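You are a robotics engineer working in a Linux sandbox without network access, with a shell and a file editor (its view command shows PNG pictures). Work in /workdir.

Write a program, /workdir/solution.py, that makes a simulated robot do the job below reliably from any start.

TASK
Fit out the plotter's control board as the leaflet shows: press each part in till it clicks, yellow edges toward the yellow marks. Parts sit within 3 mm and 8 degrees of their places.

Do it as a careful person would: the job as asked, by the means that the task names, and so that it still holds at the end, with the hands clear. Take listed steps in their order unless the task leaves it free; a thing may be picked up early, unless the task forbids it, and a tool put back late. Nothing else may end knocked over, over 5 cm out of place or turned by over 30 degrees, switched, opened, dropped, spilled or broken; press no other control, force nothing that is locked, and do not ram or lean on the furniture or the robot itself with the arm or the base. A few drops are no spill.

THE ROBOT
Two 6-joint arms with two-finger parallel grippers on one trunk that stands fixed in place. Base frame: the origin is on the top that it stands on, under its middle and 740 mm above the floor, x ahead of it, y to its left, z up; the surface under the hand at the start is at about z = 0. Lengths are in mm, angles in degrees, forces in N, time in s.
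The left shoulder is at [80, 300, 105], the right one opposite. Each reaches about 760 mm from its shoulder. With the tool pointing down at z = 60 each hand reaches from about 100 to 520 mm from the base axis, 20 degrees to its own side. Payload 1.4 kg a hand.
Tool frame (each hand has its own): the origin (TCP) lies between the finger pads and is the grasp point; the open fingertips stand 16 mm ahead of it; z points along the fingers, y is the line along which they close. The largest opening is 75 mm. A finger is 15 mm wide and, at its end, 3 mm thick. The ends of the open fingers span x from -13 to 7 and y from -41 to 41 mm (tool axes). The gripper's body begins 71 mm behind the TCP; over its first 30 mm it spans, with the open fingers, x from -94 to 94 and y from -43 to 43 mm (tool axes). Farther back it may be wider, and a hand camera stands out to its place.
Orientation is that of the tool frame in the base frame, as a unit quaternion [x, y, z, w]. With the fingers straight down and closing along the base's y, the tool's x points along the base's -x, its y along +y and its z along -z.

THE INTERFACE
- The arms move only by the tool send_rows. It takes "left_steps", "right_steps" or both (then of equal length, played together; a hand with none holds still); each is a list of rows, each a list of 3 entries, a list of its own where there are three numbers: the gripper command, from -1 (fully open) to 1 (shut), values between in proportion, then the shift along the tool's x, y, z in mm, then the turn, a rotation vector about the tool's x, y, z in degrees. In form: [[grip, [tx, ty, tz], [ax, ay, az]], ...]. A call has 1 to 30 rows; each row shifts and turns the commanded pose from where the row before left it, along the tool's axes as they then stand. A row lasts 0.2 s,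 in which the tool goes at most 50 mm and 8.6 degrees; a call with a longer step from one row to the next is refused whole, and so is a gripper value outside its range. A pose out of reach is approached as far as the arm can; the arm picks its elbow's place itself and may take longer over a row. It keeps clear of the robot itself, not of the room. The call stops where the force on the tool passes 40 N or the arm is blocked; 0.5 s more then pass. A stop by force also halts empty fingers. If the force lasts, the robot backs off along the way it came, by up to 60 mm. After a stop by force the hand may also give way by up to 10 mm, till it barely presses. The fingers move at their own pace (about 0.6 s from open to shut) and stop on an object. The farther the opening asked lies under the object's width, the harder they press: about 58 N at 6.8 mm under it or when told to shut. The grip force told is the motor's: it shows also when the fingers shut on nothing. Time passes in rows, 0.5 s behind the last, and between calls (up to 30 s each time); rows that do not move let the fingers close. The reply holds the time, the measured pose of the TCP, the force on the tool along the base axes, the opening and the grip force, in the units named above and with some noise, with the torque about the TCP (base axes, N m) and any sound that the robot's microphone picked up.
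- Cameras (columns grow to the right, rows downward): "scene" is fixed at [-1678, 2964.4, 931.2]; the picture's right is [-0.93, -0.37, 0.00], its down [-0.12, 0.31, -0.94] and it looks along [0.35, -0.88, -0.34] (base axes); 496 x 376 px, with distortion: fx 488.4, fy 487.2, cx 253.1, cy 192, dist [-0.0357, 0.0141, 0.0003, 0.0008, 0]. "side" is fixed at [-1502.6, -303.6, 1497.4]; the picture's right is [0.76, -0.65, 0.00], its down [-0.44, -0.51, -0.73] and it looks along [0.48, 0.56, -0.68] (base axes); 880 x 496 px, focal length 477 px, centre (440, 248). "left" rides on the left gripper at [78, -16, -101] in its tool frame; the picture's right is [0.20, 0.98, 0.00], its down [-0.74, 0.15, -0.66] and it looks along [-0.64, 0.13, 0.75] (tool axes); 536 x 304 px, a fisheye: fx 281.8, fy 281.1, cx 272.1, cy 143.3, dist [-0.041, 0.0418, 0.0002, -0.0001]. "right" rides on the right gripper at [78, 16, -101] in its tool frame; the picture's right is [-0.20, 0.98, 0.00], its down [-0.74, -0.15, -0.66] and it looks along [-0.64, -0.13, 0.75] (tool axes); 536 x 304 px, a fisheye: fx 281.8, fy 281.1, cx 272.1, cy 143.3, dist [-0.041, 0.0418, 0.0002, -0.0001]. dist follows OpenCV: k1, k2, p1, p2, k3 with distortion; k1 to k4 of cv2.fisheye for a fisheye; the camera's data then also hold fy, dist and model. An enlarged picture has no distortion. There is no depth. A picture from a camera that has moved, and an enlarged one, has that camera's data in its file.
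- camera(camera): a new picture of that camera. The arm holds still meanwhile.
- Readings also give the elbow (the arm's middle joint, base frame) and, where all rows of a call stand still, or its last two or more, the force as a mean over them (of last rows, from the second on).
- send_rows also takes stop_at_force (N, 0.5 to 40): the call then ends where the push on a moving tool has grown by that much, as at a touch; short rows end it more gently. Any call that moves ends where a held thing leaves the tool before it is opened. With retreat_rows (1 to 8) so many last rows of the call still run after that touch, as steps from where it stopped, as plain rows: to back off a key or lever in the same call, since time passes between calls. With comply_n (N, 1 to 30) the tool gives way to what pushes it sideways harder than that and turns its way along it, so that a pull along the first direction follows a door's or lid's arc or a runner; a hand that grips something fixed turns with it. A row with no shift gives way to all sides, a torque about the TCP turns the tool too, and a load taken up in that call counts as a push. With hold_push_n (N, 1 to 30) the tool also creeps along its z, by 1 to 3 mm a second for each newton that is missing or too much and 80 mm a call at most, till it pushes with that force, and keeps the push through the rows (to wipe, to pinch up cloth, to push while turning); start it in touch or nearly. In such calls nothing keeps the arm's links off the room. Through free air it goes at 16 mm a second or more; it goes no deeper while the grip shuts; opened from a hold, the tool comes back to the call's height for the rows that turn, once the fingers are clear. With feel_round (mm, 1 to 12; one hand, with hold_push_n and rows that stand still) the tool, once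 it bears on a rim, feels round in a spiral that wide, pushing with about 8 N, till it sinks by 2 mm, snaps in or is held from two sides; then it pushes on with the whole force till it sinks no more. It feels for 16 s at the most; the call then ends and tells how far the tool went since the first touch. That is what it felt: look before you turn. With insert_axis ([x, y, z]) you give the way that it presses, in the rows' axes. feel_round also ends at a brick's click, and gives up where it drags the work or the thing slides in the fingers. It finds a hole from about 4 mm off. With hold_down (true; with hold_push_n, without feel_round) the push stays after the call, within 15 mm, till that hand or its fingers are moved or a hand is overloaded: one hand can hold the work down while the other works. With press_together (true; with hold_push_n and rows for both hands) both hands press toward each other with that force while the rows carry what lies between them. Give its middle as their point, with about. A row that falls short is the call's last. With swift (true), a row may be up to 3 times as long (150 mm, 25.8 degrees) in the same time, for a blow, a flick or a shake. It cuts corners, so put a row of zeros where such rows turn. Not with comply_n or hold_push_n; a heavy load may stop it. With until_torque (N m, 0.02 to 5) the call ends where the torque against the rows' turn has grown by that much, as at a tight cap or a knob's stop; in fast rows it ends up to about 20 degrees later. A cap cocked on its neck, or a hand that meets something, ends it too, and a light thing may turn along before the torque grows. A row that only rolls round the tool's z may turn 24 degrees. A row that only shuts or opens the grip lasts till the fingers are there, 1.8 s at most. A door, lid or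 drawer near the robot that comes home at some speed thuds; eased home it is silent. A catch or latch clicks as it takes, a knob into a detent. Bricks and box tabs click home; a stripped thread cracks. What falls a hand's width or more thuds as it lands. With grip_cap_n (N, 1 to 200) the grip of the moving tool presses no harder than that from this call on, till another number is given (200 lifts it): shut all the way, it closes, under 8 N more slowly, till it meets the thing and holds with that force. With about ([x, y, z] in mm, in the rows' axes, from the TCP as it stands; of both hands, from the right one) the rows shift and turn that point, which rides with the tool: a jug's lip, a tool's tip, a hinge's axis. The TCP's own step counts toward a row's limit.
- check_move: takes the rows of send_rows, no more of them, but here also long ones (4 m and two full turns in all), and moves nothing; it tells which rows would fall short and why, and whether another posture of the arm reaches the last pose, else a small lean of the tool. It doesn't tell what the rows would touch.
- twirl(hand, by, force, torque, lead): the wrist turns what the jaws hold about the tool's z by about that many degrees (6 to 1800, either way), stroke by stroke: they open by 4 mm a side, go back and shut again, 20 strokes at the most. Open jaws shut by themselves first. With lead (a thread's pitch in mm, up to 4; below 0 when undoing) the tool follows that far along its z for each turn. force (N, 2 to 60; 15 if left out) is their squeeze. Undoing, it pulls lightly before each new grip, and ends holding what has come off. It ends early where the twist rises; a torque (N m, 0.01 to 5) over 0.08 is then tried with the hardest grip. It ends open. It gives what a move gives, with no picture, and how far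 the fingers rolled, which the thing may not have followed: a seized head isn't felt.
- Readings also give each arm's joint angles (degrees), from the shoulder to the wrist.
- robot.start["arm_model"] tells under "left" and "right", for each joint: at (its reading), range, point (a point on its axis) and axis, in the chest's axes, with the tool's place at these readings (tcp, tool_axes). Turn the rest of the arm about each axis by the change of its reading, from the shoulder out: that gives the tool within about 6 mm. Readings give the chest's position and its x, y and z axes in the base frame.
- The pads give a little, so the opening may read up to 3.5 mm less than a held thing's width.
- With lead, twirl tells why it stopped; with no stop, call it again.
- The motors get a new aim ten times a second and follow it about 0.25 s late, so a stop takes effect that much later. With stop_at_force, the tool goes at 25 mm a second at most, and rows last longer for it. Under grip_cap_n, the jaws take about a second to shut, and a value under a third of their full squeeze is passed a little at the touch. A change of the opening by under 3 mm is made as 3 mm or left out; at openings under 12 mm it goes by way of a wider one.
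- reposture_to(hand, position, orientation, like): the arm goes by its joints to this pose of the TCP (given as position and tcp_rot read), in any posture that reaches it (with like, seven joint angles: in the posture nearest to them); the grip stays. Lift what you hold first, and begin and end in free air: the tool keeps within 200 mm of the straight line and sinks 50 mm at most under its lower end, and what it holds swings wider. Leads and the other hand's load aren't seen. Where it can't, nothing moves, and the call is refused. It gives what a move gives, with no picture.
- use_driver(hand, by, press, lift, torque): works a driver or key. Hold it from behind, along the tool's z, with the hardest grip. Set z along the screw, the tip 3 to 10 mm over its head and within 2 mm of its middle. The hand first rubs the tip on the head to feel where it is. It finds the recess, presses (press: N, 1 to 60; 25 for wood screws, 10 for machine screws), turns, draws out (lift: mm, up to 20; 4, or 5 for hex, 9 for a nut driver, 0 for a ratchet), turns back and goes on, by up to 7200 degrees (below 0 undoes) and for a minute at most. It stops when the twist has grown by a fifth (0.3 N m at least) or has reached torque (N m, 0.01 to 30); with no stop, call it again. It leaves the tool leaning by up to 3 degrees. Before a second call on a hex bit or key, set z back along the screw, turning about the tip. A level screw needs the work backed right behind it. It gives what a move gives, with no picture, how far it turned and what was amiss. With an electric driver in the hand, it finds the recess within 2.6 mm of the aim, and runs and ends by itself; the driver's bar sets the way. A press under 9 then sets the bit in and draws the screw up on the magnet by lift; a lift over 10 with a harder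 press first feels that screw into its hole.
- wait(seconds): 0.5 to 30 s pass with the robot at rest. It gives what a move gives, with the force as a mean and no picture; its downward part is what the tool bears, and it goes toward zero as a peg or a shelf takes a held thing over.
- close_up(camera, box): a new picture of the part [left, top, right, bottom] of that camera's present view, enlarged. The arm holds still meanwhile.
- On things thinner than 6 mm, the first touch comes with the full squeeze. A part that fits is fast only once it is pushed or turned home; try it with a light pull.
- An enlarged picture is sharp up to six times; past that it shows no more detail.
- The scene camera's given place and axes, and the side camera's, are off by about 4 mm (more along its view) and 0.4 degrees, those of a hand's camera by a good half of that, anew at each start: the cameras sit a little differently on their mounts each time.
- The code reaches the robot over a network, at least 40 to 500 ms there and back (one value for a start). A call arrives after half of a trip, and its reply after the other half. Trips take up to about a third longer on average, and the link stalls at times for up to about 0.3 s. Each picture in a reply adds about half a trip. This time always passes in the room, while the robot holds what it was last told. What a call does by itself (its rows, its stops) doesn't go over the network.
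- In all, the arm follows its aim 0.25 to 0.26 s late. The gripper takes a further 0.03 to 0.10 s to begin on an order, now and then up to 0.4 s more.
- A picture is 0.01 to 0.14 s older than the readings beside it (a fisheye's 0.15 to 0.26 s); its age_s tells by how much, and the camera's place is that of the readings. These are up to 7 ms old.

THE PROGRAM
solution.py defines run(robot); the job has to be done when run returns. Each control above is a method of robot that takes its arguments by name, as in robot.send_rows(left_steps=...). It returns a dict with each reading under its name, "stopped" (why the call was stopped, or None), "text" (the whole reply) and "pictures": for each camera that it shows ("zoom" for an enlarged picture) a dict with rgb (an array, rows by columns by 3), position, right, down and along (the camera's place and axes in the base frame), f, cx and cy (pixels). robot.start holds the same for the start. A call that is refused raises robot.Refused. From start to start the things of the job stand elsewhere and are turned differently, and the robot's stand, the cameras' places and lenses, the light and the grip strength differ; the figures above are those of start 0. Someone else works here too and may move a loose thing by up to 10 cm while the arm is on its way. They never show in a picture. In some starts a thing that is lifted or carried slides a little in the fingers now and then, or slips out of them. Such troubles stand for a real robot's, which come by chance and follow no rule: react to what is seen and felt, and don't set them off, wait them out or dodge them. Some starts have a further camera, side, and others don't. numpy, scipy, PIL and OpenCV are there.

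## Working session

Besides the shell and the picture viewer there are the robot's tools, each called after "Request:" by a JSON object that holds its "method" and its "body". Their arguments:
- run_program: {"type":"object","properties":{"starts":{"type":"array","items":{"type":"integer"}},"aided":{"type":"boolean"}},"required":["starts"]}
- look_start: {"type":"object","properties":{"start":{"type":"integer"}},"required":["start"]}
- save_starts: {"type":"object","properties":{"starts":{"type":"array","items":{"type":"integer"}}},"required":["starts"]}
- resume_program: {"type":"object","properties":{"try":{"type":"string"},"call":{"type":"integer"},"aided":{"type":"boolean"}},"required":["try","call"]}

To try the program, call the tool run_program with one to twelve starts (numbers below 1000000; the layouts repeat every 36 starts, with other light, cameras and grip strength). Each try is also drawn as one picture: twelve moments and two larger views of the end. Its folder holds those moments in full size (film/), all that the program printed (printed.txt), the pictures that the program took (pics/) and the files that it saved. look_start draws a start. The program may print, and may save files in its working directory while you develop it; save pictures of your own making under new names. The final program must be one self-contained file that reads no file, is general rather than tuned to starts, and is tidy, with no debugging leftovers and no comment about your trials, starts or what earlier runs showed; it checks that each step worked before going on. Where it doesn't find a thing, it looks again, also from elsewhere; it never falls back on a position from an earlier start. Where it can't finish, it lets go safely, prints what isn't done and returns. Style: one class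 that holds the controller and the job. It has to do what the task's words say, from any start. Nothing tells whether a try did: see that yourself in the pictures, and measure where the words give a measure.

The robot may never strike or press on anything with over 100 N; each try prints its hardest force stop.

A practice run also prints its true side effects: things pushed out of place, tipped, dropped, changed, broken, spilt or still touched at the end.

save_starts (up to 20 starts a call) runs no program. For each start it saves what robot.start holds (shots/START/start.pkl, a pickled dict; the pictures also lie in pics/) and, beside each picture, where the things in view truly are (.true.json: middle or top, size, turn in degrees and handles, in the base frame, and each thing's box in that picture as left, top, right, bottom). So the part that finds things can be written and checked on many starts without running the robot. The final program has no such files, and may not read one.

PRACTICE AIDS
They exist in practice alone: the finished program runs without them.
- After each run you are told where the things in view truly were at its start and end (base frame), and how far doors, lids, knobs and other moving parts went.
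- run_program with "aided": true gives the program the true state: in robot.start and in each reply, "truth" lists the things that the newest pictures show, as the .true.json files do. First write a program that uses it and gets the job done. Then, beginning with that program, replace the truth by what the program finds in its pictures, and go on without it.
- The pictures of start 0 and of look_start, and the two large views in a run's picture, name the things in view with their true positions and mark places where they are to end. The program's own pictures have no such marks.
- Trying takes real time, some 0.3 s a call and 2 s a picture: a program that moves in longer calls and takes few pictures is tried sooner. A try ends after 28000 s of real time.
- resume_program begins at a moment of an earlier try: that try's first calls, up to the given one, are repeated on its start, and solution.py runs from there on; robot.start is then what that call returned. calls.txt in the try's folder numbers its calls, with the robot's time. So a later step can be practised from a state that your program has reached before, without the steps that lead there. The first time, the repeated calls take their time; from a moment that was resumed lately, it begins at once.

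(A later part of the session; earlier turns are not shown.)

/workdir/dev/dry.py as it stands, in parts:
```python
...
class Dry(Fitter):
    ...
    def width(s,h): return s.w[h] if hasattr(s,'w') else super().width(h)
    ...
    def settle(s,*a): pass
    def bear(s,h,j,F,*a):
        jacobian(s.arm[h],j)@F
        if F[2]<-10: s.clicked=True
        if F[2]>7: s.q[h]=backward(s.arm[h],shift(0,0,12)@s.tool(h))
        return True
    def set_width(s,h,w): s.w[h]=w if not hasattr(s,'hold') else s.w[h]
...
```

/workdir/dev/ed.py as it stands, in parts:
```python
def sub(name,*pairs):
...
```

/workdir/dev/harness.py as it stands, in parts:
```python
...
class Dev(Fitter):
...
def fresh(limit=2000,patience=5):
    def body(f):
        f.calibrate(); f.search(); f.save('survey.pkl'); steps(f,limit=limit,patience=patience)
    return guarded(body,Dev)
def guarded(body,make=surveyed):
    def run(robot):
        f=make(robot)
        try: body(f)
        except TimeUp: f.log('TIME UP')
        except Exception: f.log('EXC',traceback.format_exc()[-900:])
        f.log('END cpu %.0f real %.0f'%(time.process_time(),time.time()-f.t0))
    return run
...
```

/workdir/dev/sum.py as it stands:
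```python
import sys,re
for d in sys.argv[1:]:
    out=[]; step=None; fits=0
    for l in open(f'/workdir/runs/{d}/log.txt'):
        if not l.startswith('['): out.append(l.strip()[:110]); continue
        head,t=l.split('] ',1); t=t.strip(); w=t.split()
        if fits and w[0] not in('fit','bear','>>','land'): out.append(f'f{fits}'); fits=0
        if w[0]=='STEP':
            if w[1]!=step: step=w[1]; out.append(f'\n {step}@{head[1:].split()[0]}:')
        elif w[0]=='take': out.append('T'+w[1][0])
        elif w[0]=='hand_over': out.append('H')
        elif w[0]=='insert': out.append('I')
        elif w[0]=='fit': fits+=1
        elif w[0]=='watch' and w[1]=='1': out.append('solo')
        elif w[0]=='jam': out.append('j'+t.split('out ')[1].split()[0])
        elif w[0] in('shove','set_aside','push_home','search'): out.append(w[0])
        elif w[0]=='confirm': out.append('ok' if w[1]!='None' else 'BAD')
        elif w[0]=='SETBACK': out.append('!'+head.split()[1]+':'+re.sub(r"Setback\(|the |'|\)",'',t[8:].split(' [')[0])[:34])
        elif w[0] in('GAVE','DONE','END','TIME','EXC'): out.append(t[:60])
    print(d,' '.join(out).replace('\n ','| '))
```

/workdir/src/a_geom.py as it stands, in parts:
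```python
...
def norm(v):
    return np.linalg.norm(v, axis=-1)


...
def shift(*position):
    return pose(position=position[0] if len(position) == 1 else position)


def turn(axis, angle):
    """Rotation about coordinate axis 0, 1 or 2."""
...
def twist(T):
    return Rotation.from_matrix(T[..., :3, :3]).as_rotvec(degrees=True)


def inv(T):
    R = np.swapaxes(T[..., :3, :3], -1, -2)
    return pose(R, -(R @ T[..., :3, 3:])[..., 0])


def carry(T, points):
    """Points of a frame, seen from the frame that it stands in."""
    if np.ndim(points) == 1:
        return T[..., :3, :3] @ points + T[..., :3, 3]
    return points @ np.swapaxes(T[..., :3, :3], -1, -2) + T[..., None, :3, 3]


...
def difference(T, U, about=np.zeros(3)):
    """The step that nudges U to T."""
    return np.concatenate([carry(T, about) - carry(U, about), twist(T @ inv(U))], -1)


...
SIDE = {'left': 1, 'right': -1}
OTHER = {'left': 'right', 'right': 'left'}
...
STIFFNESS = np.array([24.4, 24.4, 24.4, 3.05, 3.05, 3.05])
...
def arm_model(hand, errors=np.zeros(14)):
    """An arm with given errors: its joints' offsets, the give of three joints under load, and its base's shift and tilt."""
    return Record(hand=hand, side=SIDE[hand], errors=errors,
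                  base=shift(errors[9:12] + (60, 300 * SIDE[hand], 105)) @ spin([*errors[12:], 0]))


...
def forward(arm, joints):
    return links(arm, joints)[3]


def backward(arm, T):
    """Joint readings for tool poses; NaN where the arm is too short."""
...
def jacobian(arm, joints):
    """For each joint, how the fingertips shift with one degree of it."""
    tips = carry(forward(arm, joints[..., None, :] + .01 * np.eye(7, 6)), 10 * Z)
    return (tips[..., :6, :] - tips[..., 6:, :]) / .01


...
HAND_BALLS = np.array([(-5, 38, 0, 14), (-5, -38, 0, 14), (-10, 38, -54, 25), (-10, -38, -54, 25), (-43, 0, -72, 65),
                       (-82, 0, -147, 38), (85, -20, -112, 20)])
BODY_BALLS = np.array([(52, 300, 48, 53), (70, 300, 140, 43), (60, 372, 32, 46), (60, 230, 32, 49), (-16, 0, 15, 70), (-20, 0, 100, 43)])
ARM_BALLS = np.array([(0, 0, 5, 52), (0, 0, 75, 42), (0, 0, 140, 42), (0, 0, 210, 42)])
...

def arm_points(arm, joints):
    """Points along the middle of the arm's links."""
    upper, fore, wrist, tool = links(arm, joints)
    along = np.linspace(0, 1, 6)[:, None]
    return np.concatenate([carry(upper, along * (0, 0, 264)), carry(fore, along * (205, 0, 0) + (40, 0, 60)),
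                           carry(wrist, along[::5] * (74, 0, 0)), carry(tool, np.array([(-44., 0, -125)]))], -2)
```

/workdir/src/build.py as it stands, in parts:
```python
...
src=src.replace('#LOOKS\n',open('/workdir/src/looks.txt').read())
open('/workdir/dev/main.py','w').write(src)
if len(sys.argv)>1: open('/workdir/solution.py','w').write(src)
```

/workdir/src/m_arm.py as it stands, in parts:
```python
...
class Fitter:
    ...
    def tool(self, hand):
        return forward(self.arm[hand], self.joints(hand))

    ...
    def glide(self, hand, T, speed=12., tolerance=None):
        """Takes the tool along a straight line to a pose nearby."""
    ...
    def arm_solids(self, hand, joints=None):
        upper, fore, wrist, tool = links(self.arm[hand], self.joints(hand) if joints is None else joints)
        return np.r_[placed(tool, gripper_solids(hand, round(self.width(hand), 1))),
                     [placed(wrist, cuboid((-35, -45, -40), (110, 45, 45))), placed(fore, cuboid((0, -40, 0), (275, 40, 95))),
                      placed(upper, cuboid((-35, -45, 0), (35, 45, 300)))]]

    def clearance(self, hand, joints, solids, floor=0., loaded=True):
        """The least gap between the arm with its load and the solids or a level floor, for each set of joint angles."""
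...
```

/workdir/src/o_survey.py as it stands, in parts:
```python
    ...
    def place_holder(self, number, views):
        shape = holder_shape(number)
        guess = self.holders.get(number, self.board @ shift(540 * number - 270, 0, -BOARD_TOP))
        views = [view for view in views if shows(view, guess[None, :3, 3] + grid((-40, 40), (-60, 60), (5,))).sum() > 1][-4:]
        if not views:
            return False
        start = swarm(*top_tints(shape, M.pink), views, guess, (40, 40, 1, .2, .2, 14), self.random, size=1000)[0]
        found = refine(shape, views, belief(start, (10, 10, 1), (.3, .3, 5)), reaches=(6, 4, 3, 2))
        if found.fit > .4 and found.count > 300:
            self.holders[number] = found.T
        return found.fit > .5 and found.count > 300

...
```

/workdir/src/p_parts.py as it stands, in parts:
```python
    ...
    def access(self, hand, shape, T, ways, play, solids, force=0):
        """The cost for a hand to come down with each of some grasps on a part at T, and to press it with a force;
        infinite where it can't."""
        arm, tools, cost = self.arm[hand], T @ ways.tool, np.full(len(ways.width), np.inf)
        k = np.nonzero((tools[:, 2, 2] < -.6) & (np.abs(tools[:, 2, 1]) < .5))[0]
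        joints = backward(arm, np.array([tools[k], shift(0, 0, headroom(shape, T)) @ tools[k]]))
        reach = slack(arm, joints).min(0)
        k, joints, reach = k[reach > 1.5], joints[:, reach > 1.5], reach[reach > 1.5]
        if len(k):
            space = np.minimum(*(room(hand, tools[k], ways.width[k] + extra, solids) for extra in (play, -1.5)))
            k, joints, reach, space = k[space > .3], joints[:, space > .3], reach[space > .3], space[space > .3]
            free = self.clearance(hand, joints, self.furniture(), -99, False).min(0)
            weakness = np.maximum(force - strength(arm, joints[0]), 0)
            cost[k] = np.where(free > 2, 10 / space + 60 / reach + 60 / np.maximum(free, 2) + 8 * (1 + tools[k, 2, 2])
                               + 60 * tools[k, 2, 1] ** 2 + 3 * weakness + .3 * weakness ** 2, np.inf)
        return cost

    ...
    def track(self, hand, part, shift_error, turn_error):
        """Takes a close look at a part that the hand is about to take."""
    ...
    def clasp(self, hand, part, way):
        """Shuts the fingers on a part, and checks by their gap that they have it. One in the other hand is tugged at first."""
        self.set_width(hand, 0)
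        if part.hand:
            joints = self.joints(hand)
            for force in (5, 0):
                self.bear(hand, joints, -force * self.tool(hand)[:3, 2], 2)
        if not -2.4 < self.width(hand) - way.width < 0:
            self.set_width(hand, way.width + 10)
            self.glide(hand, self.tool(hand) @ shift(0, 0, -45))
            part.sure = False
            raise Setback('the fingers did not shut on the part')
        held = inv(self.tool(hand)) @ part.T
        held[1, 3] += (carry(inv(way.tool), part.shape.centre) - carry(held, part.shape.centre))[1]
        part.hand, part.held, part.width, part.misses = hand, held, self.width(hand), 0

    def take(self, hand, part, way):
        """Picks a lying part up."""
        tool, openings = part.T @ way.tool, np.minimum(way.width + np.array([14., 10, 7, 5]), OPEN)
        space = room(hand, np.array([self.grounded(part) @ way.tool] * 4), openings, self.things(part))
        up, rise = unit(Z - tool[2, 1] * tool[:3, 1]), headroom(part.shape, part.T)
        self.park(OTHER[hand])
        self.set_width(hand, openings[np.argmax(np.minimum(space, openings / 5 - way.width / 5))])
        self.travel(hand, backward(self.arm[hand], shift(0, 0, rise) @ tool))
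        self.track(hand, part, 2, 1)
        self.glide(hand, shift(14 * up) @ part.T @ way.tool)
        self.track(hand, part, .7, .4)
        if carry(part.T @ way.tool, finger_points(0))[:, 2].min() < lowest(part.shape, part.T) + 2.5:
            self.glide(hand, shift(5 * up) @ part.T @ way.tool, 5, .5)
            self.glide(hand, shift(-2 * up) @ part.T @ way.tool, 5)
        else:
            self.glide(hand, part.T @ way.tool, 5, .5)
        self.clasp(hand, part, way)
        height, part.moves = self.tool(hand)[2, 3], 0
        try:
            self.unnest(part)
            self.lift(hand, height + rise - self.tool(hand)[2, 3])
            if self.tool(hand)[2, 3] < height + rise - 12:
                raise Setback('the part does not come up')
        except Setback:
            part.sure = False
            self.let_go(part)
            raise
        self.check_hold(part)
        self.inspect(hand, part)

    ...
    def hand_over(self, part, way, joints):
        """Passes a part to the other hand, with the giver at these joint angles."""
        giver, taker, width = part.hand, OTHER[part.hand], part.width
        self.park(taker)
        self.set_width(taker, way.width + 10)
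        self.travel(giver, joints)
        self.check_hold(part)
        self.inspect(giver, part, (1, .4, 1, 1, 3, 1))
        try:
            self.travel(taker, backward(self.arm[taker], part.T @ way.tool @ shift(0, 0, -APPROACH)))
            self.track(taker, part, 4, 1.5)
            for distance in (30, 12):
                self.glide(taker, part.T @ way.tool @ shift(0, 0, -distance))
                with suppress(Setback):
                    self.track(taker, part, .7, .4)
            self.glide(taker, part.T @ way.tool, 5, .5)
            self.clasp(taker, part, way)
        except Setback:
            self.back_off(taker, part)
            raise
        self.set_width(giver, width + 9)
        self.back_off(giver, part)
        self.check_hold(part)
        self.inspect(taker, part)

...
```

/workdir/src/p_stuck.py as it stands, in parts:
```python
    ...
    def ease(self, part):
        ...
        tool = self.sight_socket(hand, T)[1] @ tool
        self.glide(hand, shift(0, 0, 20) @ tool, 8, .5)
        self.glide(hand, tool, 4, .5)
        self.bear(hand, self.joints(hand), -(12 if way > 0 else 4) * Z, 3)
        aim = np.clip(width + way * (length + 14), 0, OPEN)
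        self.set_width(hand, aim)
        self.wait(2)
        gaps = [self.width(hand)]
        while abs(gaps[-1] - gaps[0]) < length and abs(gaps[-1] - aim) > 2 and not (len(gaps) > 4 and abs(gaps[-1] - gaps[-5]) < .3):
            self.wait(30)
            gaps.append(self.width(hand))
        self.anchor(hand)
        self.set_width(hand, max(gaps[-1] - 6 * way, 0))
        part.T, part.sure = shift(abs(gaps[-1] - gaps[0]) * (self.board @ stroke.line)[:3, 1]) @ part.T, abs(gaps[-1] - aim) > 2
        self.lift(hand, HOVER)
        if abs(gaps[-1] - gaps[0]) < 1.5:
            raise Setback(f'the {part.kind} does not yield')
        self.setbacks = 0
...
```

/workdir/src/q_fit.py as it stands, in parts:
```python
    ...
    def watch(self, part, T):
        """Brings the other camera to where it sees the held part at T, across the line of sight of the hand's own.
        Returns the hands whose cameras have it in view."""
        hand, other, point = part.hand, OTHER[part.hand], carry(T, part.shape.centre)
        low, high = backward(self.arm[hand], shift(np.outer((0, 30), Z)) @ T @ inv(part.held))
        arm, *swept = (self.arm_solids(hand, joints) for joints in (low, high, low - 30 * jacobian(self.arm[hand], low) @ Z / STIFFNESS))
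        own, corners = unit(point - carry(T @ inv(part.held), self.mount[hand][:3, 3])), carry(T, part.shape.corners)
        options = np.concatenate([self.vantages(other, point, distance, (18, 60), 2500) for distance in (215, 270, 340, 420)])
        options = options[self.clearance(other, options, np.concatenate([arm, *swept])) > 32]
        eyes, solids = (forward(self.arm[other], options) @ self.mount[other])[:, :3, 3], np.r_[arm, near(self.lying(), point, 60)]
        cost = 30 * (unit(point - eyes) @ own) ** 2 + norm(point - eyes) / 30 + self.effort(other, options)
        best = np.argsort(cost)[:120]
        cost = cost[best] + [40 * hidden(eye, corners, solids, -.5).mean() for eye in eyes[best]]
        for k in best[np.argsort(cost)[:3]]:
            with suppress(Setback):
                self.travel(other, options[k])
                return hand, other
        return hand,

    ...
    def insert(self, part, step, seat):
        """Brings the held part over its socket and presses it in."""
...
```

```bash
cd /workdir/dev; cat > /tmp/e2.py <<'E'
import sys; sys.path.insert(0,'/workdir/dev')
from ed import sub
sub('a_geom.py',
"BODY_BALLS = np.array([(52, 300, 48, 53), (70, 300, 140, 43), (60, 372, 32, 46), (60, 230, 32, 49), (-16, 0, 15, 70), (-20, 0, 100, 43)])",
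"""BODY_BALLS = np.array([(52, 300, 48, 53), (70, 300, 140, 43), (60, 372, 32, 46), (60, 230, 32, 49), (-16, 0, 15, 70), (-20, 0, 100, 43),
                       (52, -300, 48, 53), (70, -300, 140, 43), (60, -230, 32, 49)])""",
'''def arm_points(arm, joints):''','''def apart(hand, joints, others):
    """How far the robot takes a hand to be from the other one, in the nearest of several postures of that one."""
    own, other = (carry(forward(arm_model(side), angles), HAND_BALLS[:, :3] * (1, SIDE[side], 1))
                  for side, angles in ((hand, joints), (OTHER[hand], others)))
    return (norm(own[:, None, :, None] - other[:, None]) - HAND_BALLS[:, 3:] - HAND_BALLS[:, 3]).min((1, 2, 3))


def arm_points(arm, joints):''')
sub('q_fit.py',
"""        arm, *swept = (self.arm_solids(hand, joints) for joints in (low, high, low - 30 * jacobian(self.arm[hand], low) @ Z / STIFFNESS))
""","""        postures = np.array([low, high, low - 30 * jacobian(self.arm[hand], low) @ Z / STIFFNESS])
        arm, raised = self.arm_solids(hand, low), self.arm_solids(hand, high)
""","options = options[self.clearance(other, options, np.concatenate([arm, *swept])) > 32]",
"options = options[(self.clearance(other, options, np.r_[arm, raised]) > 32) & (apart(other, options, postures) > 30)]")
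sub('o_survey.py',"            self.holders[number] = found.T\n","            self.holders[number] = shift(*found.T[:2, 3], 0) @ turn(2, twist(found.T)[2])\n")
sub('p_stuck.py',"""        while abs(gaps[-1] - gaps[0]) < length and abs(gaps[-1] - aim) > 2 and not (len(gaps) > 4 and abs(gaps[-1] - gaps[-5]) < .3):
""","""        while abs(gaps[-1] - gaps[0]) < length and abs(gaps[-1] - aim) > 2 and not self.readings['stopped']:
            if len(gaps) > 4 and abs(gaps[-1] - gaps[-5]) < .3:
                break
""")
sub('p_parts.py',
"""            k, joints, reach, space = k[space > .3], joints[:, space > .3], reach[space > .3], space[space > .3]
""","""            fits = space > np.clip(1.1 - .4 * self.setbacks, -2, .3)
            k, joints, reach, space = k[fits], joints[:, fits], reach[fits], space[fits]
""","np.where(free > 2, 10 / space + 60 / reach + 60 / np.maximum(free, 2) + 8 * (1 + tools[k, 2, 2])\n                               + 60 * tools[k, 2, 1] ** 2 + 3 * weakness + .3 * weakness ** 2, np.inf)",
"np.where(free > 2, 10 / np.maximum(space, .3) + 10 * np.maximum(-space, 0) + 60 / reach + 60 / np.maximum(free, 2)\n                               + 8 * (1 + tools[k, 2, 2]) + 60 * tools[k, 2, 1] ** 2 + 3 * weakness + .3 * weakness ** 2, np.inf)",
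("        self.set_width(hand, 0)\n        if part.hand:","            self.set_width(hand, way.width + 10)"),
"""        arrived = norm(difference(self.tool(hand), part.T @ way.tool)[:3]) < 4
        if arrived:
            self.set_width(hand, 0)
        if arrived and part.hand:
            joints = self.joints(hand)
            for force in (5, 0):
                self.bear(hand, joints, -force * self.tool(hand)[:3, 2], 2)
        if not (arrived and -2.4 < self.width(hand) - way.width < (0 if part.hand else 1.2)):
""","            self.set_width(hand, way.width + 10)\n            self.glide(hand, self.tool(hand) @ shift(0, 0, -45))",
"            self.set_width(hand, max(way.width + 7, self.width(hand)))\n            self.glide(hand, self.tool(hand) @ shift(0, 0, -45))",
"""        self.track(hand, part, .7, .4)
        if carry(""","""        self.track(hand, part, .7, .4)
        self.settle(hand, backward(self.arm[hand], shift(14 * up) @ part.T @ way.tool), 1)
        if carry(""",
"""            for distance in (30, 12):
""","""            for distance in (30, 14):
""","""            self.glide(taker, part.T @ way.tool, 5, .5)
            self.clasp""","""            self.glide(taker, part.T @ way.tool @ shift(0, 0, -14), 5, 1)
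            before = self.tool(giver)
            self.glide(taker, part.T @ way.tool, 5, .5)
            part.T = self.tool(giver) @ inv(before) @ part.T
            self.clasp""")
E
python3 /tmp/e2.py; cd ..; python3 src/build.py; cd dev; python3 dry.py 13; grep -n "tiles\|twist(found" ../src/o_survey.py; free -m
```

```text
13 0:ease True l | 1:l | 2:r l | 3:l r SOLO | 4:l r | 5:l r | 6:r l | 7:r l | 8:r l | 9:r l | 10:r l | 11:l 36s
42:            self.holders[number] = shift(*found.T[:2, 3], 0) @ turn(2, twist(found.T)[2])
               total        used        free      shared  buff/cache   available
Mem:            3984         382        3245          13         621        3602
Swap:              0           0           0
```

```bash
cd /workdir/dev; sed -i "s/f.log('END cpu %.0f real %.0f'%(time.process_time(),time.time()-f.t0))/f.log('END cpu %.0f real %.0f mem %.0f'%(time.process_time(),time.time()-f.t0,__import__('resource').getrusage(0).ru_maxrss\/1024))/" harness.py; python3 - <<'E'
import resource,sys,subprocess
subprocess.run(['python3','dry.py','4'])
print(resource.getrusage(resource.RUSAGE_CHILDREN).ru_maxrss/1024)
E
df -h /workdir | tail -1; du -sh /workdir/runs/040_start4; nproc
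```

```text
4 0:l | 1:l | 2:l r l | 3:l r ASIDE l | 4:l r ASIDE l | 5:l r | 6:l r | 7:r l | 8:r l | 9:r l | 10:r l | 11:l r 35s
160.828125
/dev/vda        252G  9.2G   72G  12% /
149M	/workdir/runs/040_start4
2
```

```bash
cd /workdir; cat > solution.py <<'E'
import sys; sys.path.insert(0,'/workdir/dev')
from harness import *
run=fresh(limit=6500,patience=8)
E
```

```text
(no output)
```

Request:
{"method": "run_program", "body": {"starts": [0,1,2,3,5,7,8,10,11], "aided": true}}

```text
start 0: the program ran to its end; ended at 2628 s after 1451 calls; force stops 0; side effects: none; picture: runs/041_start0/film.png
truly, at the start (base frame, mm): controller module middle [492.0, 237.0, 9.0], turned 74.0 degrees; display module middle [405.0, 40.0, 19.0], turned -113.0 degrees; stepper driver module middle [389.0, 356.0, 12.0], turned -61.0 degrees; stepper driver module middle [440.0, 201.0, 13.0], turned 96.0 degrees; purple fuse middle [273.0, 173.0, 2.0], turned -68.0 degrees; relay middle [482.0, -123.0, 8.0], turned 90.0 degrees; motor plug middle [363.0, -248.0, 12.0], turned 179.0 degrees; motor plug middle [505.0, -215.0, 7.0], turned -147.0 degrees; motor plug middle [224.0, -257.0, 7.0], turned 29.0 degrees; parts holder middle [341.0, 334.0, 8.0], turned -96.0 degrees; parts holder middle [334.0, -214.0, 8.0], turned -92.0 degrees; leaflet middle [658.0, 79.0, 133.0], turned -91.0 degrees
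truly, at the end (base frame, mm): controller module middle [283.0, 96.0, 30.0], turned -90.0 degrees; display module middle [285.0, 18.0, 29.0], turned -90.0 degrees; stepper driver module middle [331.0, 20.0, 33.0], turned -90.0 degrees; stepper driver module middle [331.0, 110.0, 33.0], turned -90.0 degrees; purple fuse middle [331.0, -20.0, 30.0], turned -90.0 degrees; relay middle [331.0, -60.0, 36.0], turned -91.0 degrees; motor plug middle [377.0, 65.0, 31.0], turned -90.0 degrees; motor plug middle [377.0, 20.0, 31.0], turned -90.0 degrees; motor plug middle [377.0, 110.0, 31.0], turned -91.0 degrees; power plug middle [377.0, -36.0, 31.0], turned -90.0 degrees; menu knob middle [283.0, -50.0, 35.0], turned 44.0 degrees; parts holder middle [341.0, 334.0, 8.0], turned -96.0 degrees; parts holder middle [334.0, -214.0, 8.0], turned -92.0 degrees

start 1: the program ran to its end; ended at 5524 s after 1870 calls; force stops 0; side effects: none; picture: runs/041_start1/film.png
truly, at the start (base frame, mm): controller module middle [377.0, -157.0, 20.0], turned 37.0 degrees; display module middle [581.0, -356.0, 8.0], turned -18.0 degrees; stepper driver module middle [335.0, 318.0, 13.0], turned 119.0 degrees; stepper driver module middle [453.0, -13.0, 13.0], turned 110.0 degrees; purple fuse middle [464.0, 87.0, 2.0], turned -132.0 degrees; relay middle [164.0, -177.0, 8.0], turned -11.0 degrees; motor plug middle [453.0, -233.0, 7.0], turned 147.0 degrees; motor plug middle [434.0, -309.0, 7.0], turned -78.0 degrees; motor plug middle [485.0, -485.0, 7.0], turned -6.0 degrees; power plug middle [329.0, -244.0, 11.0], turned 88.0 degrees; menu knob middle [480.0, -129.0, 9.0], turned 80.0 degrees; parts holder middle [315.0, -390.0, 8.0], turned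 -90.0 degrees; parts holder middle [315.0, 150.0, 8.0], turned -90.0 degrees; leaflet middle [647.0, -30.0, 133.0], turned -93.0 degrees
truly, at the end (base frame, mm): controller module middle [283.0, -54.0, 30.0], turned -90.0 degrees; display module middle [285.0, -132.0, 29.0], turned -90.0 degrees; stepper driver module middle [331.0, -40.0, 33.0], turned -90.0 degrees; stepper driver module middle [331.0, -85.0, 32.0], turned -90.0 degrees; stepper driver module middle [331.0, -130.0, 33.0], turned -90.0 degrees; purple fuse middle [331.0, -170.0, 30.0], turned -90.0 degrees; relay middle [331.0, -210.0, 36.0], turned -90.0 degrees; motor plug middle [377.0, -85.0, 31.0], turned -90.0 degrees; motor plug middle [377.0, -130.0, 31.0], turned -90.0 degrees; motor plug middle [377.0, -40.0, 31.0], turned -90.0 degrees; power plug middle [377.0, -186.0, 31.0], turned -89.0 degrees; menu knob middle [283.0, -200.0, 35.0], turned 140.0 degrees; parts holder middle [315.0, -390.0, 8.0], turned -90.0 degrees; parts holder middle [315.0, 150.0, 8.0], turned -90.0 degrees

start 2: the program ran to its end; ended at 8052 s after 1164 calls; force stops 0; side effects: board driver1 is still touched; picture: runs/041_start2/film.png
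truly, at the start (base frame, mm): controller module middle [156.0, -64.0, 9.0], turned 172.0 degrees; display module middle [455.0, -63.0, 8.0], turned 164.0 degrees; stepper driver module middle [301.0, -53.0, 23.0], turned 70.0 degrees; stepper driver module middle [314.0, 342.0, 13.0], turned -81.0 degrees; purple fuse middle [430.0, 100.0, 2.0], turned -128.0 degrees; relay middle [229.0, -254.0, 15.0], turned 82.0 degrees; motor plug middle [314.0, -8.0, 21.0], turned 119.0 degrees; motor plug middle [432.0, -257.0, 7.0], turned 29.0 degrees; motor plug middle [432.0, -355.0, 7.0], turned 60.0 degrees; power plug middle [369.0, -248.0, 6.0], turned 58.0 degrees; menu knob middle [346.0, -443.0, 9.0], turned -78.0 degrees; parts holder middle [315.0, 200.0, 8.0], turned -90.0 degrees; parts holder middle [231.0, -336.0, 8.0], turned -98.0 degrees; leaflet middle [642.0, -92.0, 133.0], turned -93.0 degrees
truly, at the end (base frame, mm): controller module middle [156.0, -64.0, 9.0], turned 172.0 degrees; display module middle [455.0, -63.0, 8.0], turned 164.0 degrees; stepper driver module middle [198.0, 43.0, 13.0], turned -26.0 degrees; stepper driver module middle [244.0, -60.0, 23.0], turned 93.0 degrees; purple fuse middle [430.0, 100.0, 2.0], turned -128.0 degrees; relay middle [229.0, -254.0, 15.0], turned 82.0 degrees; motor plug middle [330.0, 96.0, 7.0], turned -156.0 degrees; motor plug middle [432.0, -257.0, 7.0], turned 29.0 degrees; motor plug middle [432.0, -355.0, 7.0], turned 60.0 degrees; power plug middle [369.0, -248.0, 6.0], turned 58.0 degrees; menu knob middle [346.0, -443.0, 9.0], turned -78.0 degrees; parts holder middle [315.0, 200.0, 8.0], turned -90.0 degrees; parts holder middle [231.0, -336.0, 8.0], turned -98.0 degrees; leaflet middle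 [642.0, -92.0, 133.0], turned -93.0 degrees

start 3: the program ran to its end; ended at 4640 s after 1985 calls; force stops 2, the hardest at 40 N; side effects: none; picture: runs/041_start3/film.png
truly, at the start (base frame, mm): controller module middle [293.0, 189.0, 9.0], turned 95.0 degrees; display module middle [349.0, -134.0, 8.0], turned -106.0 degrees; stepper driver module middle [344.0, 160.0, 11.0], turned 89.0 degrees; stepper driver module middle [437.0, 378.0, 13.0], turned 147.0 degrees; relay middle [398.0, -153.0, 8.0], turned 11.0 degrees; motor plug middle [413.0, -331.0, 7.0], turned 6.0 degrees; motor plug middle [307.0, -62.0, 21.0], turned 27.0 degrees; motor plug middle [462.0, -158.0, 7.0], turned 176.0 degrees; power plug middle [445.0, 37.0, 6.0], turned -70.0 degrees; menu knob middle [462.0, 129.0, 9.0], turned 111.0 degrees; parts holder middle [315.0, 300.0, 8.0], turned -90.0 degrees; parts holder middle [315.0, -240.0, 8.0], turned -90.0 degrees; leaflet middle [638.0, 63.0, 133.0], turned -95.0 degrees
truly, at the end (base frame, mm): controller module middle [283.0, 96.0, 30.0], turned -90.0 degrees; display module middle [285.0, 18.0, 29.0], turned -90.0 degrees; stepper driver module middle [331.0, 20.0, 33.0], turned -90.0 degrees; stepper driver module middle [331.0, 110.0, 33.0], turned -90.0 degrees; purple fuse middle [331.0, -20.0, 30.0], turned 90.0 degrees; relay middle [331.0, -60.0, 36.0], turned -90.0 degrees; motor plug middle [377.0, 110.0, 31.0], turned -91.0 degrees; motor plug middle [377.0, 20.0, 31.0], turned -90.0 degrees; motor plug middle [377.0, 65.0, 31.0], turned -90.0 degrees; power plug middle [377.0, -36.0, 31.0], turned -89.0 degrees; menu knob middle [462.0, 129.0, 9.0], turned 111.0 degrees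; parts holder middle [315.0, 300.0, 8.0], turned -90.0 degrees; parts holder middle [315.0, -240.0, 8.0], turned -90.0 degrees

start 5: the program ran to its end; ended at 6739 s after 1762 calls; force stops 0; side effects: none; picture: runs/041_start5/film.png
truly, at the start (base frame, mm): controller module middle [395.0, 66.0, 19.0], turned 166.0 degrees; display module middle [188.0, -157.0, 8.0], turned 156.0 degrees; stepper driver module middle [454.0, -83.0, 13.0], turned 42.0 degrees; stepper driver module middle [488.0, -67.0, 13.0], turned -80.0 degrees; purple fuse middle [487.0, -93.0, 2.0], turned 160.0 degrees; relay middle [426.0, -236.0, 8.0], turned -165.0 degrees; motor plug middle [348.0, -316.0, 7.0], turned -133.0 degrees; motor plug middle [353.0, -168.0, 21.0], turned -120.0 degrees; motor plug middle [310.0, -592.0, 7.0], turned 154.0 degrees; power plug middle [496.0, -265.0, 6.0], turned 42.0 degrees; menu knob middle [491.0, -413.0, 9.0], turned 157.0 degrees; parts holder middle [315.0, -440.0, 8.0], turned -90.0 degrees; parts holder middle [377.0, 128.0, 8.0], turned -61.0 degrees; leaflet middle [638.0, -139.0, 133.0], turned -85.0 degrees
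truly, at the end (base frame, mm): controller module middle [283.0, -104.0, 30.0], turned -90.0 degrees; display module middle [285.0, -182.0, 29.0], turned -90.0 degrees; stepper driver module middle [331.0, -135.0, 33.0], turned -90.0 degrees; stepper driver module middle [331.0, -90.0, 33.0], turned -90.0 degrees; stepper driver module middle [331.0, -180.0, 33.0], turned -90.0 degrees; purple fuse middle [331.0, -220.0, 30.0], turned 90.0 degrees; relay middle [331.0, -260.0, 36.0], turned -90.0 degrees; motor plug middle [377.0, -180.0, 31.0], turned -90.0 degrees; motor plug middle [377.0, -135.0, 31.0], turned -90.0 degrees; motor plug middle [377.0, -90.0, 31.0], turned -91.0 degrees; power plug middle [377.0, -236.0, 31.0], turned -90.0 degrees; menu knob middle [283.0, -250.0, 35.0], turned -131.0 degrees; parts holder middle [315.0, -440.0, 8.0], turned -90.0 degrees; parts holder middle [377.0, 127.0, 8.0], turned -61.0 degrees

start 7: the program ran to its end; ended at 3172 s after 1144 calls; force stops 0; side effects: none; picture: runs/041_start7/film.png
truly, at the start (base frame, mm): controller module middle [245.0, 208.0, 14.0], turned -54.0 degrees; display module middle [243.0, -263.0, 8.0], turned 77.0 degrees; stepper driver module middle [409.0, 23.0, 13.0], turned 4.0 degrees; stepper driver module middle [437.0, -35.0, 13.0], turned 42.0 degrees; stepper driver module middle [23.0, 83.0, 13.0], turned -148.0 degrees; purple fuse middle [484.0, 212.0, 2.0], turned -12.0 degrees; relay middle [462.0, -166.0, 8.0], turned 135.0 degrees; motor plug middle [412.0, -352.0, 7.0], turned -22.0 degrees; motor plug middle [337.0, -255.0, 9.0], turned 118.0 degrees; motor plug middle [419.0, -253.0, 7.0], turned 54.0 degrees; power plug middle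 [341.0, -136.0, 21.0], turned 161.0 degrees; menu knob middle [410.0, -180.0, 9.0], turned -57.0 degrees; parts holder middle [265.0, -390.0, 8.0], turned -90.0 degrees; leaflet middle [602.0, -213.0, 133.0], turned -91.0 degrees; parts holder middle [251.0, 142.0, 8.0], turned -90.0 degrees
truly, at the end (base frame, mm): controller module middle [233.0, -54.0, 30.0], turned -90.0 degrees; display module middle [235.0, -132.0, 29.0], turned -90.0 degrees; stepper driver module middle [281.0, -40.0, 33.0], turned -91.0 degrees; stepper driver module middle [281.0, -85.0, 33.0], turned -90.0 degrees; stepper driver module middle [23.0, 83.0, 13.0], turned -148.0 degrees; purple fuse middle [281.0, -170.0, 30.0], turned 90.0 degrees; relay middle [281.0, -210.0, 36.0], turned -89.0 degrees; motor plug middle [327.0, -130.0, 31.0], turned -90.0 degrees; motor plug middle [327.0, -85.0, 31.0], turned -90.0 degrees; motor plug middle [327.0, -40.0, 31.0], turned -91.0 degrees; power plug middle [327.0, -186.0, 31.0], turned -90.0 degrees; menu knob middle [233.0, -200.0, 35.0], turned -111.0 degrees; parts holder middle [265.0, -390.0, 8.0], turned -90.0 degrees; parts holder middle [252.0, 143.0, 8.0], turned -90.0 degrees

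start 8: the program did not end by itself; ended at 352 s after 160 calls; force stops 0; side effects: board motor0 is still touched; picture: runs/041_start8/film.png
truly, at the start (base frame, mm): controller module middle [399.0, 101.0, 9.0], turned 105.0 degrees; display module middle [454.0, -125.0, 8.0], turned -50.0 degrees; stepper driver module middle [419.0, -43.0, 13.0], turned 76.0 degrees; stepper driver module middle [415.0, 229.0, 13.0], turned -40.0 degrees; stepper driver module middle [334.0, 441.0, 13.0], turned 123.0 degrees; purple fuse middle [373.0, 178.0, 2.0], turned -13.0 degrees; relay middle [386.0, -164.0, 8.0], turned 19.0 degrees; motor plug middle [346.0, 42.0, 21.0], turned 27.0 degrees; motor plug middle [398.0, -262.0, 7.0], turned 114.0 degrees; motor plug middle [307.0, 69.0, 21.0], turned -85.0 degrees; power plug middle [356.0, -87.0, 11.0], turned 68.0 degrees; menu knob middle [230.0, -366.0, 9.0], turned 15.0 degrees; parts holder middle [265.0, 300.0, 8.0], turned -90.0 degrees; parts holder middle [265.0, -240.0, 8.0], turned -90.0 degrees; leaflet middle [611.0, 98.0, 133.0], turned -91.0 degrees
truly, at the end (base frame, mm): controller module middle [399.0, 101.0, 9.0], turned 105.0 degrees; display module middle [454.0, -125.0, 8.0], turned -50.0 degrees; stepper driver module middle [404.0, 45.0, 13.0], turned 76.0 degrees; stepper driver module middle [415.0, 229.0, 13.0], turned -40.0 degrees; stepper driver module middle [334.0, 441.0, 13.0], turned 123.0 degrees; purple fuse middle [373.0, 178.0, 2.0], turned -13.0 degrees; relay middle [386.0, -164.0, 8.0], turned 19.0 degrees; motor plug middle [346.0, 42.0, 21.0], turned 28.0 degrees; motor plug middle [398.0, -262.0, 7.0], turned 114.0 degrees; motor plug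 middle [307.0, 69.0, 21.0], turned -85.0 degrees; menu knob middle [230.0, -366.0, 9.0], turned 15.0 degrees; parts holder middle [265.0, 300.0, 8.0], turned -90.0 degrees; leaflet middle [611.0, 98.0, 133.0], turned -91.0 degrees; parts holder middle [265.0, -240.0, 8.0], turned -90.0 degrees

start 10: the program ran to its end; ended at 8177 s after 1583 calls; force stops 5, the hardest at 40 N; side effects: none; picture: runs/041_start10/film.png
truly, at the start (base frame, mm): controller module middle [404.0, 102.0, 20.0], turned 176.0 degrees; stepper driver module middle [382.0, 281.0, 13.0], turned 146.0 degrees; stepper driver module middle [266.0, 170.0, 10.0], turned 121.0 degrees; stepper driver module middle [302.0, 420.0, 7.0], turned 53.0 degrees; purple fuse middle [405.0, 203.0, 2.0], turned 36.0 degrees; relay middle [321.0, -278.0, 24.0], turned 88.0 degrees; motor plug middle [490.0, -354.0, 7.0], turned 145.0 degrees; motor plug middle [454.0, -88.0, 7.0], turned 149.0 degrees; motor plug middle [310.0, 27.0, 21.0], turned 79.0 degrees; power plug middle [453.0, -241.0, 6.0], turned 87.0 degrees; menu knob middle [460.0, -7.0, 9.0], turned -61.0 degrees; parts holder middle [311.0, -218.0, 8.0], turned -102.0 degrees; parts holder middle [233.0, 332.0, 8.0], turned -108.0 degrees; leaflet middle [613.0, 122.0, 133.0], turned -83.0 degrees
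truly, at the end (base frame, mm): controller module middle [283.0, 96.0, 30.0], turned -90.0 degrees; display module middle [285.0, 18.0, 29.0], turned -90.0 degrees; stepper driver module middle [331.0, 65.0, 33.0], turned -90.0 degrees; stepper driver module middle [331.0, 110.0, 33.0], turned -90.0 degrees; stepper driver module middle [331.0, 20.0, 33.0], turned -90.0 degrees; purple fuse middle [331.0, -20.0, 30.0], turned 90.0 degrees; relay middle [321.0, -278.0, 24.0], turned 88.0 degrees; motor plug middle [490.0, -354.0, 7.0], turned 145.0 degrees; motor plug middle [454.0, -88.0, 7.0], turned 149.0 degrees; motor plug middle [192.0, 52.0, 7.0], turned 66.0 degrees; power plug middle [453.0, -241.0, 6.0], turned 87.0 degrees; menu knob middle [460.0, -7.0, 9.0], turned -61.0 degrees; parts holder middle [233.0, 332.0, 8.0], turned -108.0 degrees; parts holder middle [311.0, -218.0, 8.0], turned -102.0 degrees

start 11: the program ran to its end; ended at 1836 s after 1157 calls; force stops 1, the hardest at 40 N; side effects: none; picture: runs/041_start11/film.png
truly, at the start (base frame, mm): controller module middle [376.0, 207.0, 14.0], turned 25.0 degrees; display module middle [384.0, -92.0, 18.0], turned -59.0 degrees; stepper driver module middle [416.0, 16.0, 11.0], turned -17.0 degrees; stepper driver module middle [107.0, 77.0, 13.0], turned 172.0 degrees; stepper driver module middle [518.0, 299.0, 13.0], turned -51.0 degrees; purple fuse middle [445.0, 140.0, 2.0], turned 46.0 degrees; relay middle [486.0, -220.0, 8.0], turned -131.0 degrees; motor plug middle [516.0, 26.0, 7.0], turned -173.0 degrees; motor plug middle [465.0, 67.0, 7.0], turned -31.0 degrees; motor plug middle [422.0, -220.0, 7.0], turned -106.0 degrees; menu knob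 middle [160.0, -123.0, 9.0], turned -144.0 degrees; parts holder middle [357.0, 287.0, 8.0], turned -114.0 degrees; parts holder middle [315.0, -240.0, 8.0], turned -90.0 degrees; leaflet middle [656.0, 10.0, 133.0], turned -88.0 degrees
truly, at the end (base frame, mm): controller module middle [283.0, 96.0, 30.0], turned -90.0 degrees; display module middle [285.0, 18.0, 29.0], turned -90.0 degrees; stepper driver module middle [331.0, 20.0, 33.0], turned -90.0 degrees; stepper driver module middle [331.0, 110.0, 33.0], turned -90.0 degrees; stepper driver module middle [331.0, 65.0, 33.0], turned -90.0 degrees; purple fuse middle [331.0, -20.0, 30.0], turned -90.0 degrees; relay middle [331.0, -60.0, 36.0], turned -90.0 degrees; motor plug middle [377.0, 65.0, 31.0], turned -90.0 degrees; motor plug middle [377.0, 20.0, 31.0], turned -90.0 degrees; motor plug middle [377.0, 110.0, 31.0], turned -90.0 degrees; power plug middle [377.0, -36.0, 31.0], turned -91.0 degrees; menu knob middle [283.0, -50.0, 35.0], turned -166.0 degrees; parts holder middle [357.0, 287.0, 8.0], turned -114.0 degrees; parts holder middle [315.0, -240.0, 8.0], turned -90.0 degrees
```

```bash
cd /workdir; python3 dev/sum.py 041_start{0,1,2,3,5,7,8,10,11} | cut -c1-1500; tail -3 runs/041_start8/printed.txt | cut -c1-300
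```

```text
041_start0 search | 0@206: j9.7 search j2.7 !c166:display does not yield search j6.8 search Tl I f2 ok | 1@776: Tl !c277:part does not come up search Tl !c310:part does not come up search Tl !c346:part does not come up search Tl !c374:part does not come up search shove search Tl !c433:part does not come up search Tl !c468:arm was stopped on its way search Tl !c507:part does not come up search j0.3 search Tl !c568:fingers did not shut on part search Tl !c590:fingers did not shut on part search Tl H I f2 ok | 2@1546: Tl H I f4 ok | 3@1664: Tl H I f2 ok | 4@1754: Tl H I f4 ok | 5@1913: shove search Tl H I f3 ok | 6@2055: Tr H I f3 ok | 7@2152: Tr H I f2 ok | 8@2248: Tr H I f2 ok | 9@2342: Tr H I f2 ok | 10@2429: Tr H I f3 ok | 11@2562: Tl I f2 ok DONE [0, 1, 2, 3, 4, 5, 6, 7, 8, 9, 10, 11] END cpu 276 real 3160 mem 513
041_start1 search | 0@198: j41.8 j36.8 j31.8 j26.4 j21.1 j15.8 j10.5 search j7.1 search j3.3 !c393:controller does not yield search j2.2 !c422:controller does not yield search j2.9 search Tr H !c508:fingers did not shut on part H H I f3 ok | 1@3457: Tr H H !c700:fingers did not shut on part H !c728:fingers did not shut on part H I f3 ok | 2@3785: Tl H I f2 ok | 3@3909: Tl H I f3 ok | 4@4035: Tl H I f2 ok | 5@4170: Tl set_aside search Tl H I f2 ok | 6@4364: Tl H I f5 ok | 7@4558: Tr H I f2 ok | 8@4668: Tr H I f3 ok | 9@4824: Tr H H !c1524:fingers did not shut on part H I f2 ok | 10@5018: Tr set_aside search Tr set_aside search Tr H H I f3 ok | 11@5402: Tr !c1804:part is not where it was search Tr I f2 ok DONE [0, 1, 2, 3, 4, 5, 6, 7, 8, 9, 10, 11] END cpu 258 real 5712 mem 467
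041_start2 search | 0@432: j59.9 j55.2 j49.6 j44.5 j39.4 j34.3 j29.7 !c360:motor plug does not yield search j29.1 j31.4 j26.6 j21.4 j16.1 j11.0 j6.2 search j62.2 j56.9 j52.4 j47.1 j41.9 j36.2 j31.4 j26.6 !c886:stepper does not yield search j26.2 j21.9 j16.2 j12.2 !c1074:stepper does not yield search j11.9 j7.3 TIME UP END cpu 224 real 6504 mem 545
041_start3 search | 0@275: j28.5 j22.2 j16.1 j10.0 search j8.6 !c263:motor plug does not yield search j8.8 !c294:motor plug does not yield search j9.6 search j8.6 j8.9 !c396:motor plug does not yield search j8.4 search j8.5 !c462:motor plug does not yield search j8.8 search j8.9 !c546:motor plug does not yield search j8.9 search j8.5 !c643:motor plug does not yield search j8.8 search j8.7 !c722:motor plug does not yield search j8.4 !c755:motor plug does not yield search j8.4 !c793:motor plug does not yield search j8.4 j8.2 search Tl I f2 ok | 1@2887: Tr I f3 ok | 2@2984: Tr !c1002:fingers did not shut on part search Tr H I f2 ok | 3@3163: Tl H I f4 ok | 4@3331: Tl H I f2 ok | 5@3432: shove search shove search Tl set_aside search Tl set_aside search Tl H I f5 ok | 6@3929: Tr H I f2 ok | 7@4069: Tr H I f2 ok | 8@4183: Tr H I f2 ok | 9@4293: Tr !c1806:part is not where it was search Tl H I f2 ok | 10@4444: Tr H I f2 ok | 11@4562: Tl !c1970:part is not where it was search shove !c1979:knob is out of reach shove !c1981:knob is out of reach shove !c1983:knob is out of reach shove !c1985:knob is out of reach GAVE UP 11 DONE [0, 1, 2, 3, 4, 5, 6, 7, 8, 9, 10] END cpu 363 real 5036 mem 523
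041_start5 search | 0@235: j54.8 j48.7 j46.9 j44.8 j41.9 !c243:motor plug does not yield j42.2 j41.8 j40.1 j46.0 j43.1 j42.1 j39.1 j35.3 j29.8 !c496:motor plug does not yield j29.2 j24.1 j20.0 !c575:motor plug does not yield search j18.6 j17.9 j13.4 j8.5 j4.8 search Tl I f2 ok | 1@5102: Tr I f2 ok | 2@5168: Tl H I f2 ok | 3@5306: Tl H I f2 ok | 4@5433: Tl H I f2 ok | 5@5537: Tr !c1065:fingers did not shut on part search Tr set_aside search Tl H I f3 ok | 6@5790: Tr !c1207:fingers did not shut on part search Tr H H I f2 ok | 7@6011: Tr H I f2 ok | 8@6125: Tr H H I f3 ok | 9@6303: Tr H H I f2 ok | 10@6471: Tr set_aside search Tl H I f2 ok | 11@6640: Tr !c1712:part is not where it was search Tr I f2 ok DONE [0, 1, 2, 3, 4, 5, 6, 7, 8, 9, 10, 11] END cpu 247 real 6283 mem 555
041_start7 search | 0@261: j14.8 j13.3 j12.8 j10.7 j8.8 !c236:power plug does not yield search j6.4 search Tl !c299:arm was stopped on its way search Tl I solo f3 ok | 1@1673: Tr I f2 ok | 2@1767: Tl H I f2 ok | 3@1891: Tr H I f4 ok | 4@2056: shove !c586:stepper is out of reach shove !c588:stepper is out of reach shove !c590:stepper is out of reach shove !c592:stepper is out of reach shove !c594:stepper is out of reach GAVE UP 4 | 5@2106: Tl H I f4 ok | 6@2244: Tr H H I f3 ok | 7@2434: Tr H I f2 ok | 8@2565: Tr H I f2 ok | 9@2700: Tr !c925:part is not where it was search Tr H I f2 ok | 10@2872: Tl H I f3 ok | 11@3002: Tr !c1079:part is not where it was search Tr !c1088:part is not where it was search Tr !c1099:part is not where it was search Tr I f2 ok DONE [0, 1, 2, 3, 5, 6, 7, 8, 9, 10, 11] END cpu 240 real 3750 mem 588
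041_start8 search | 0@319: j14.2
041_start10 search | 0@302: j14.1 j9.9 j7.5 j5.1 search j65.0 !c298:motor plug does not yield j65.4 j64.2 j62.9 !c379:motor plug does not yield j62.8 j65.7 j60.6 j62.1 j62.6 j59.4 j53.8 j49.3 j43.8 j41.5 j36.3 j30.9 j27.4 j22.4 j18.0 j13.2 j9.1 j4.9 j4.0 !c901:motor plug does not yield j4.0 !c928:motor plug does not yield j3.4 !c954:motor plug does not yield j3.5 !c978:motor plug does not yield !c979:part is not where it was search Tl I f2 ok | 1@7143: Tr I f2 ok | 2@7205: Tr H I f2 ok | 3@7314: Tl H I f2 ok | 4@7409: Tl H I f3 ok | 5@7535: Tl H H I f2 ok | 6@7686: Tl !c1405:part is not where it was search search !c1583:no relay is to be found TIME UP END cpu 263 real 6682 mem 527
041_start11 search | 0@239: j5.1 !c134:part is not where it was search Tl !c164:there is no room for fingers search Tr H H I f3 ok | 1@615: Tr I f2 ok | 2@681: Tr H I f2 ok | 3@787: Tl H I f3 ok | 4@904: Tl H I f2 ok | 5@1012: Tl H !c626:fingers did not shut on part set_aside search Tl H I f3 ok | 6@1218: Tr H I f3 ok | 7@1342: Tr H I f2 ok | 8@1453: Tr H I f2 ok | 9@1550: Tl H I f2 ok | 10@1654: Tr H I f2 ok | 11@1757: Tr I f2 ok DONE [0, 1, 2, 3, 4, 5, 6, 7, 8, 9, 10, 11] END cpu 200 real 2501 mem 520
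```

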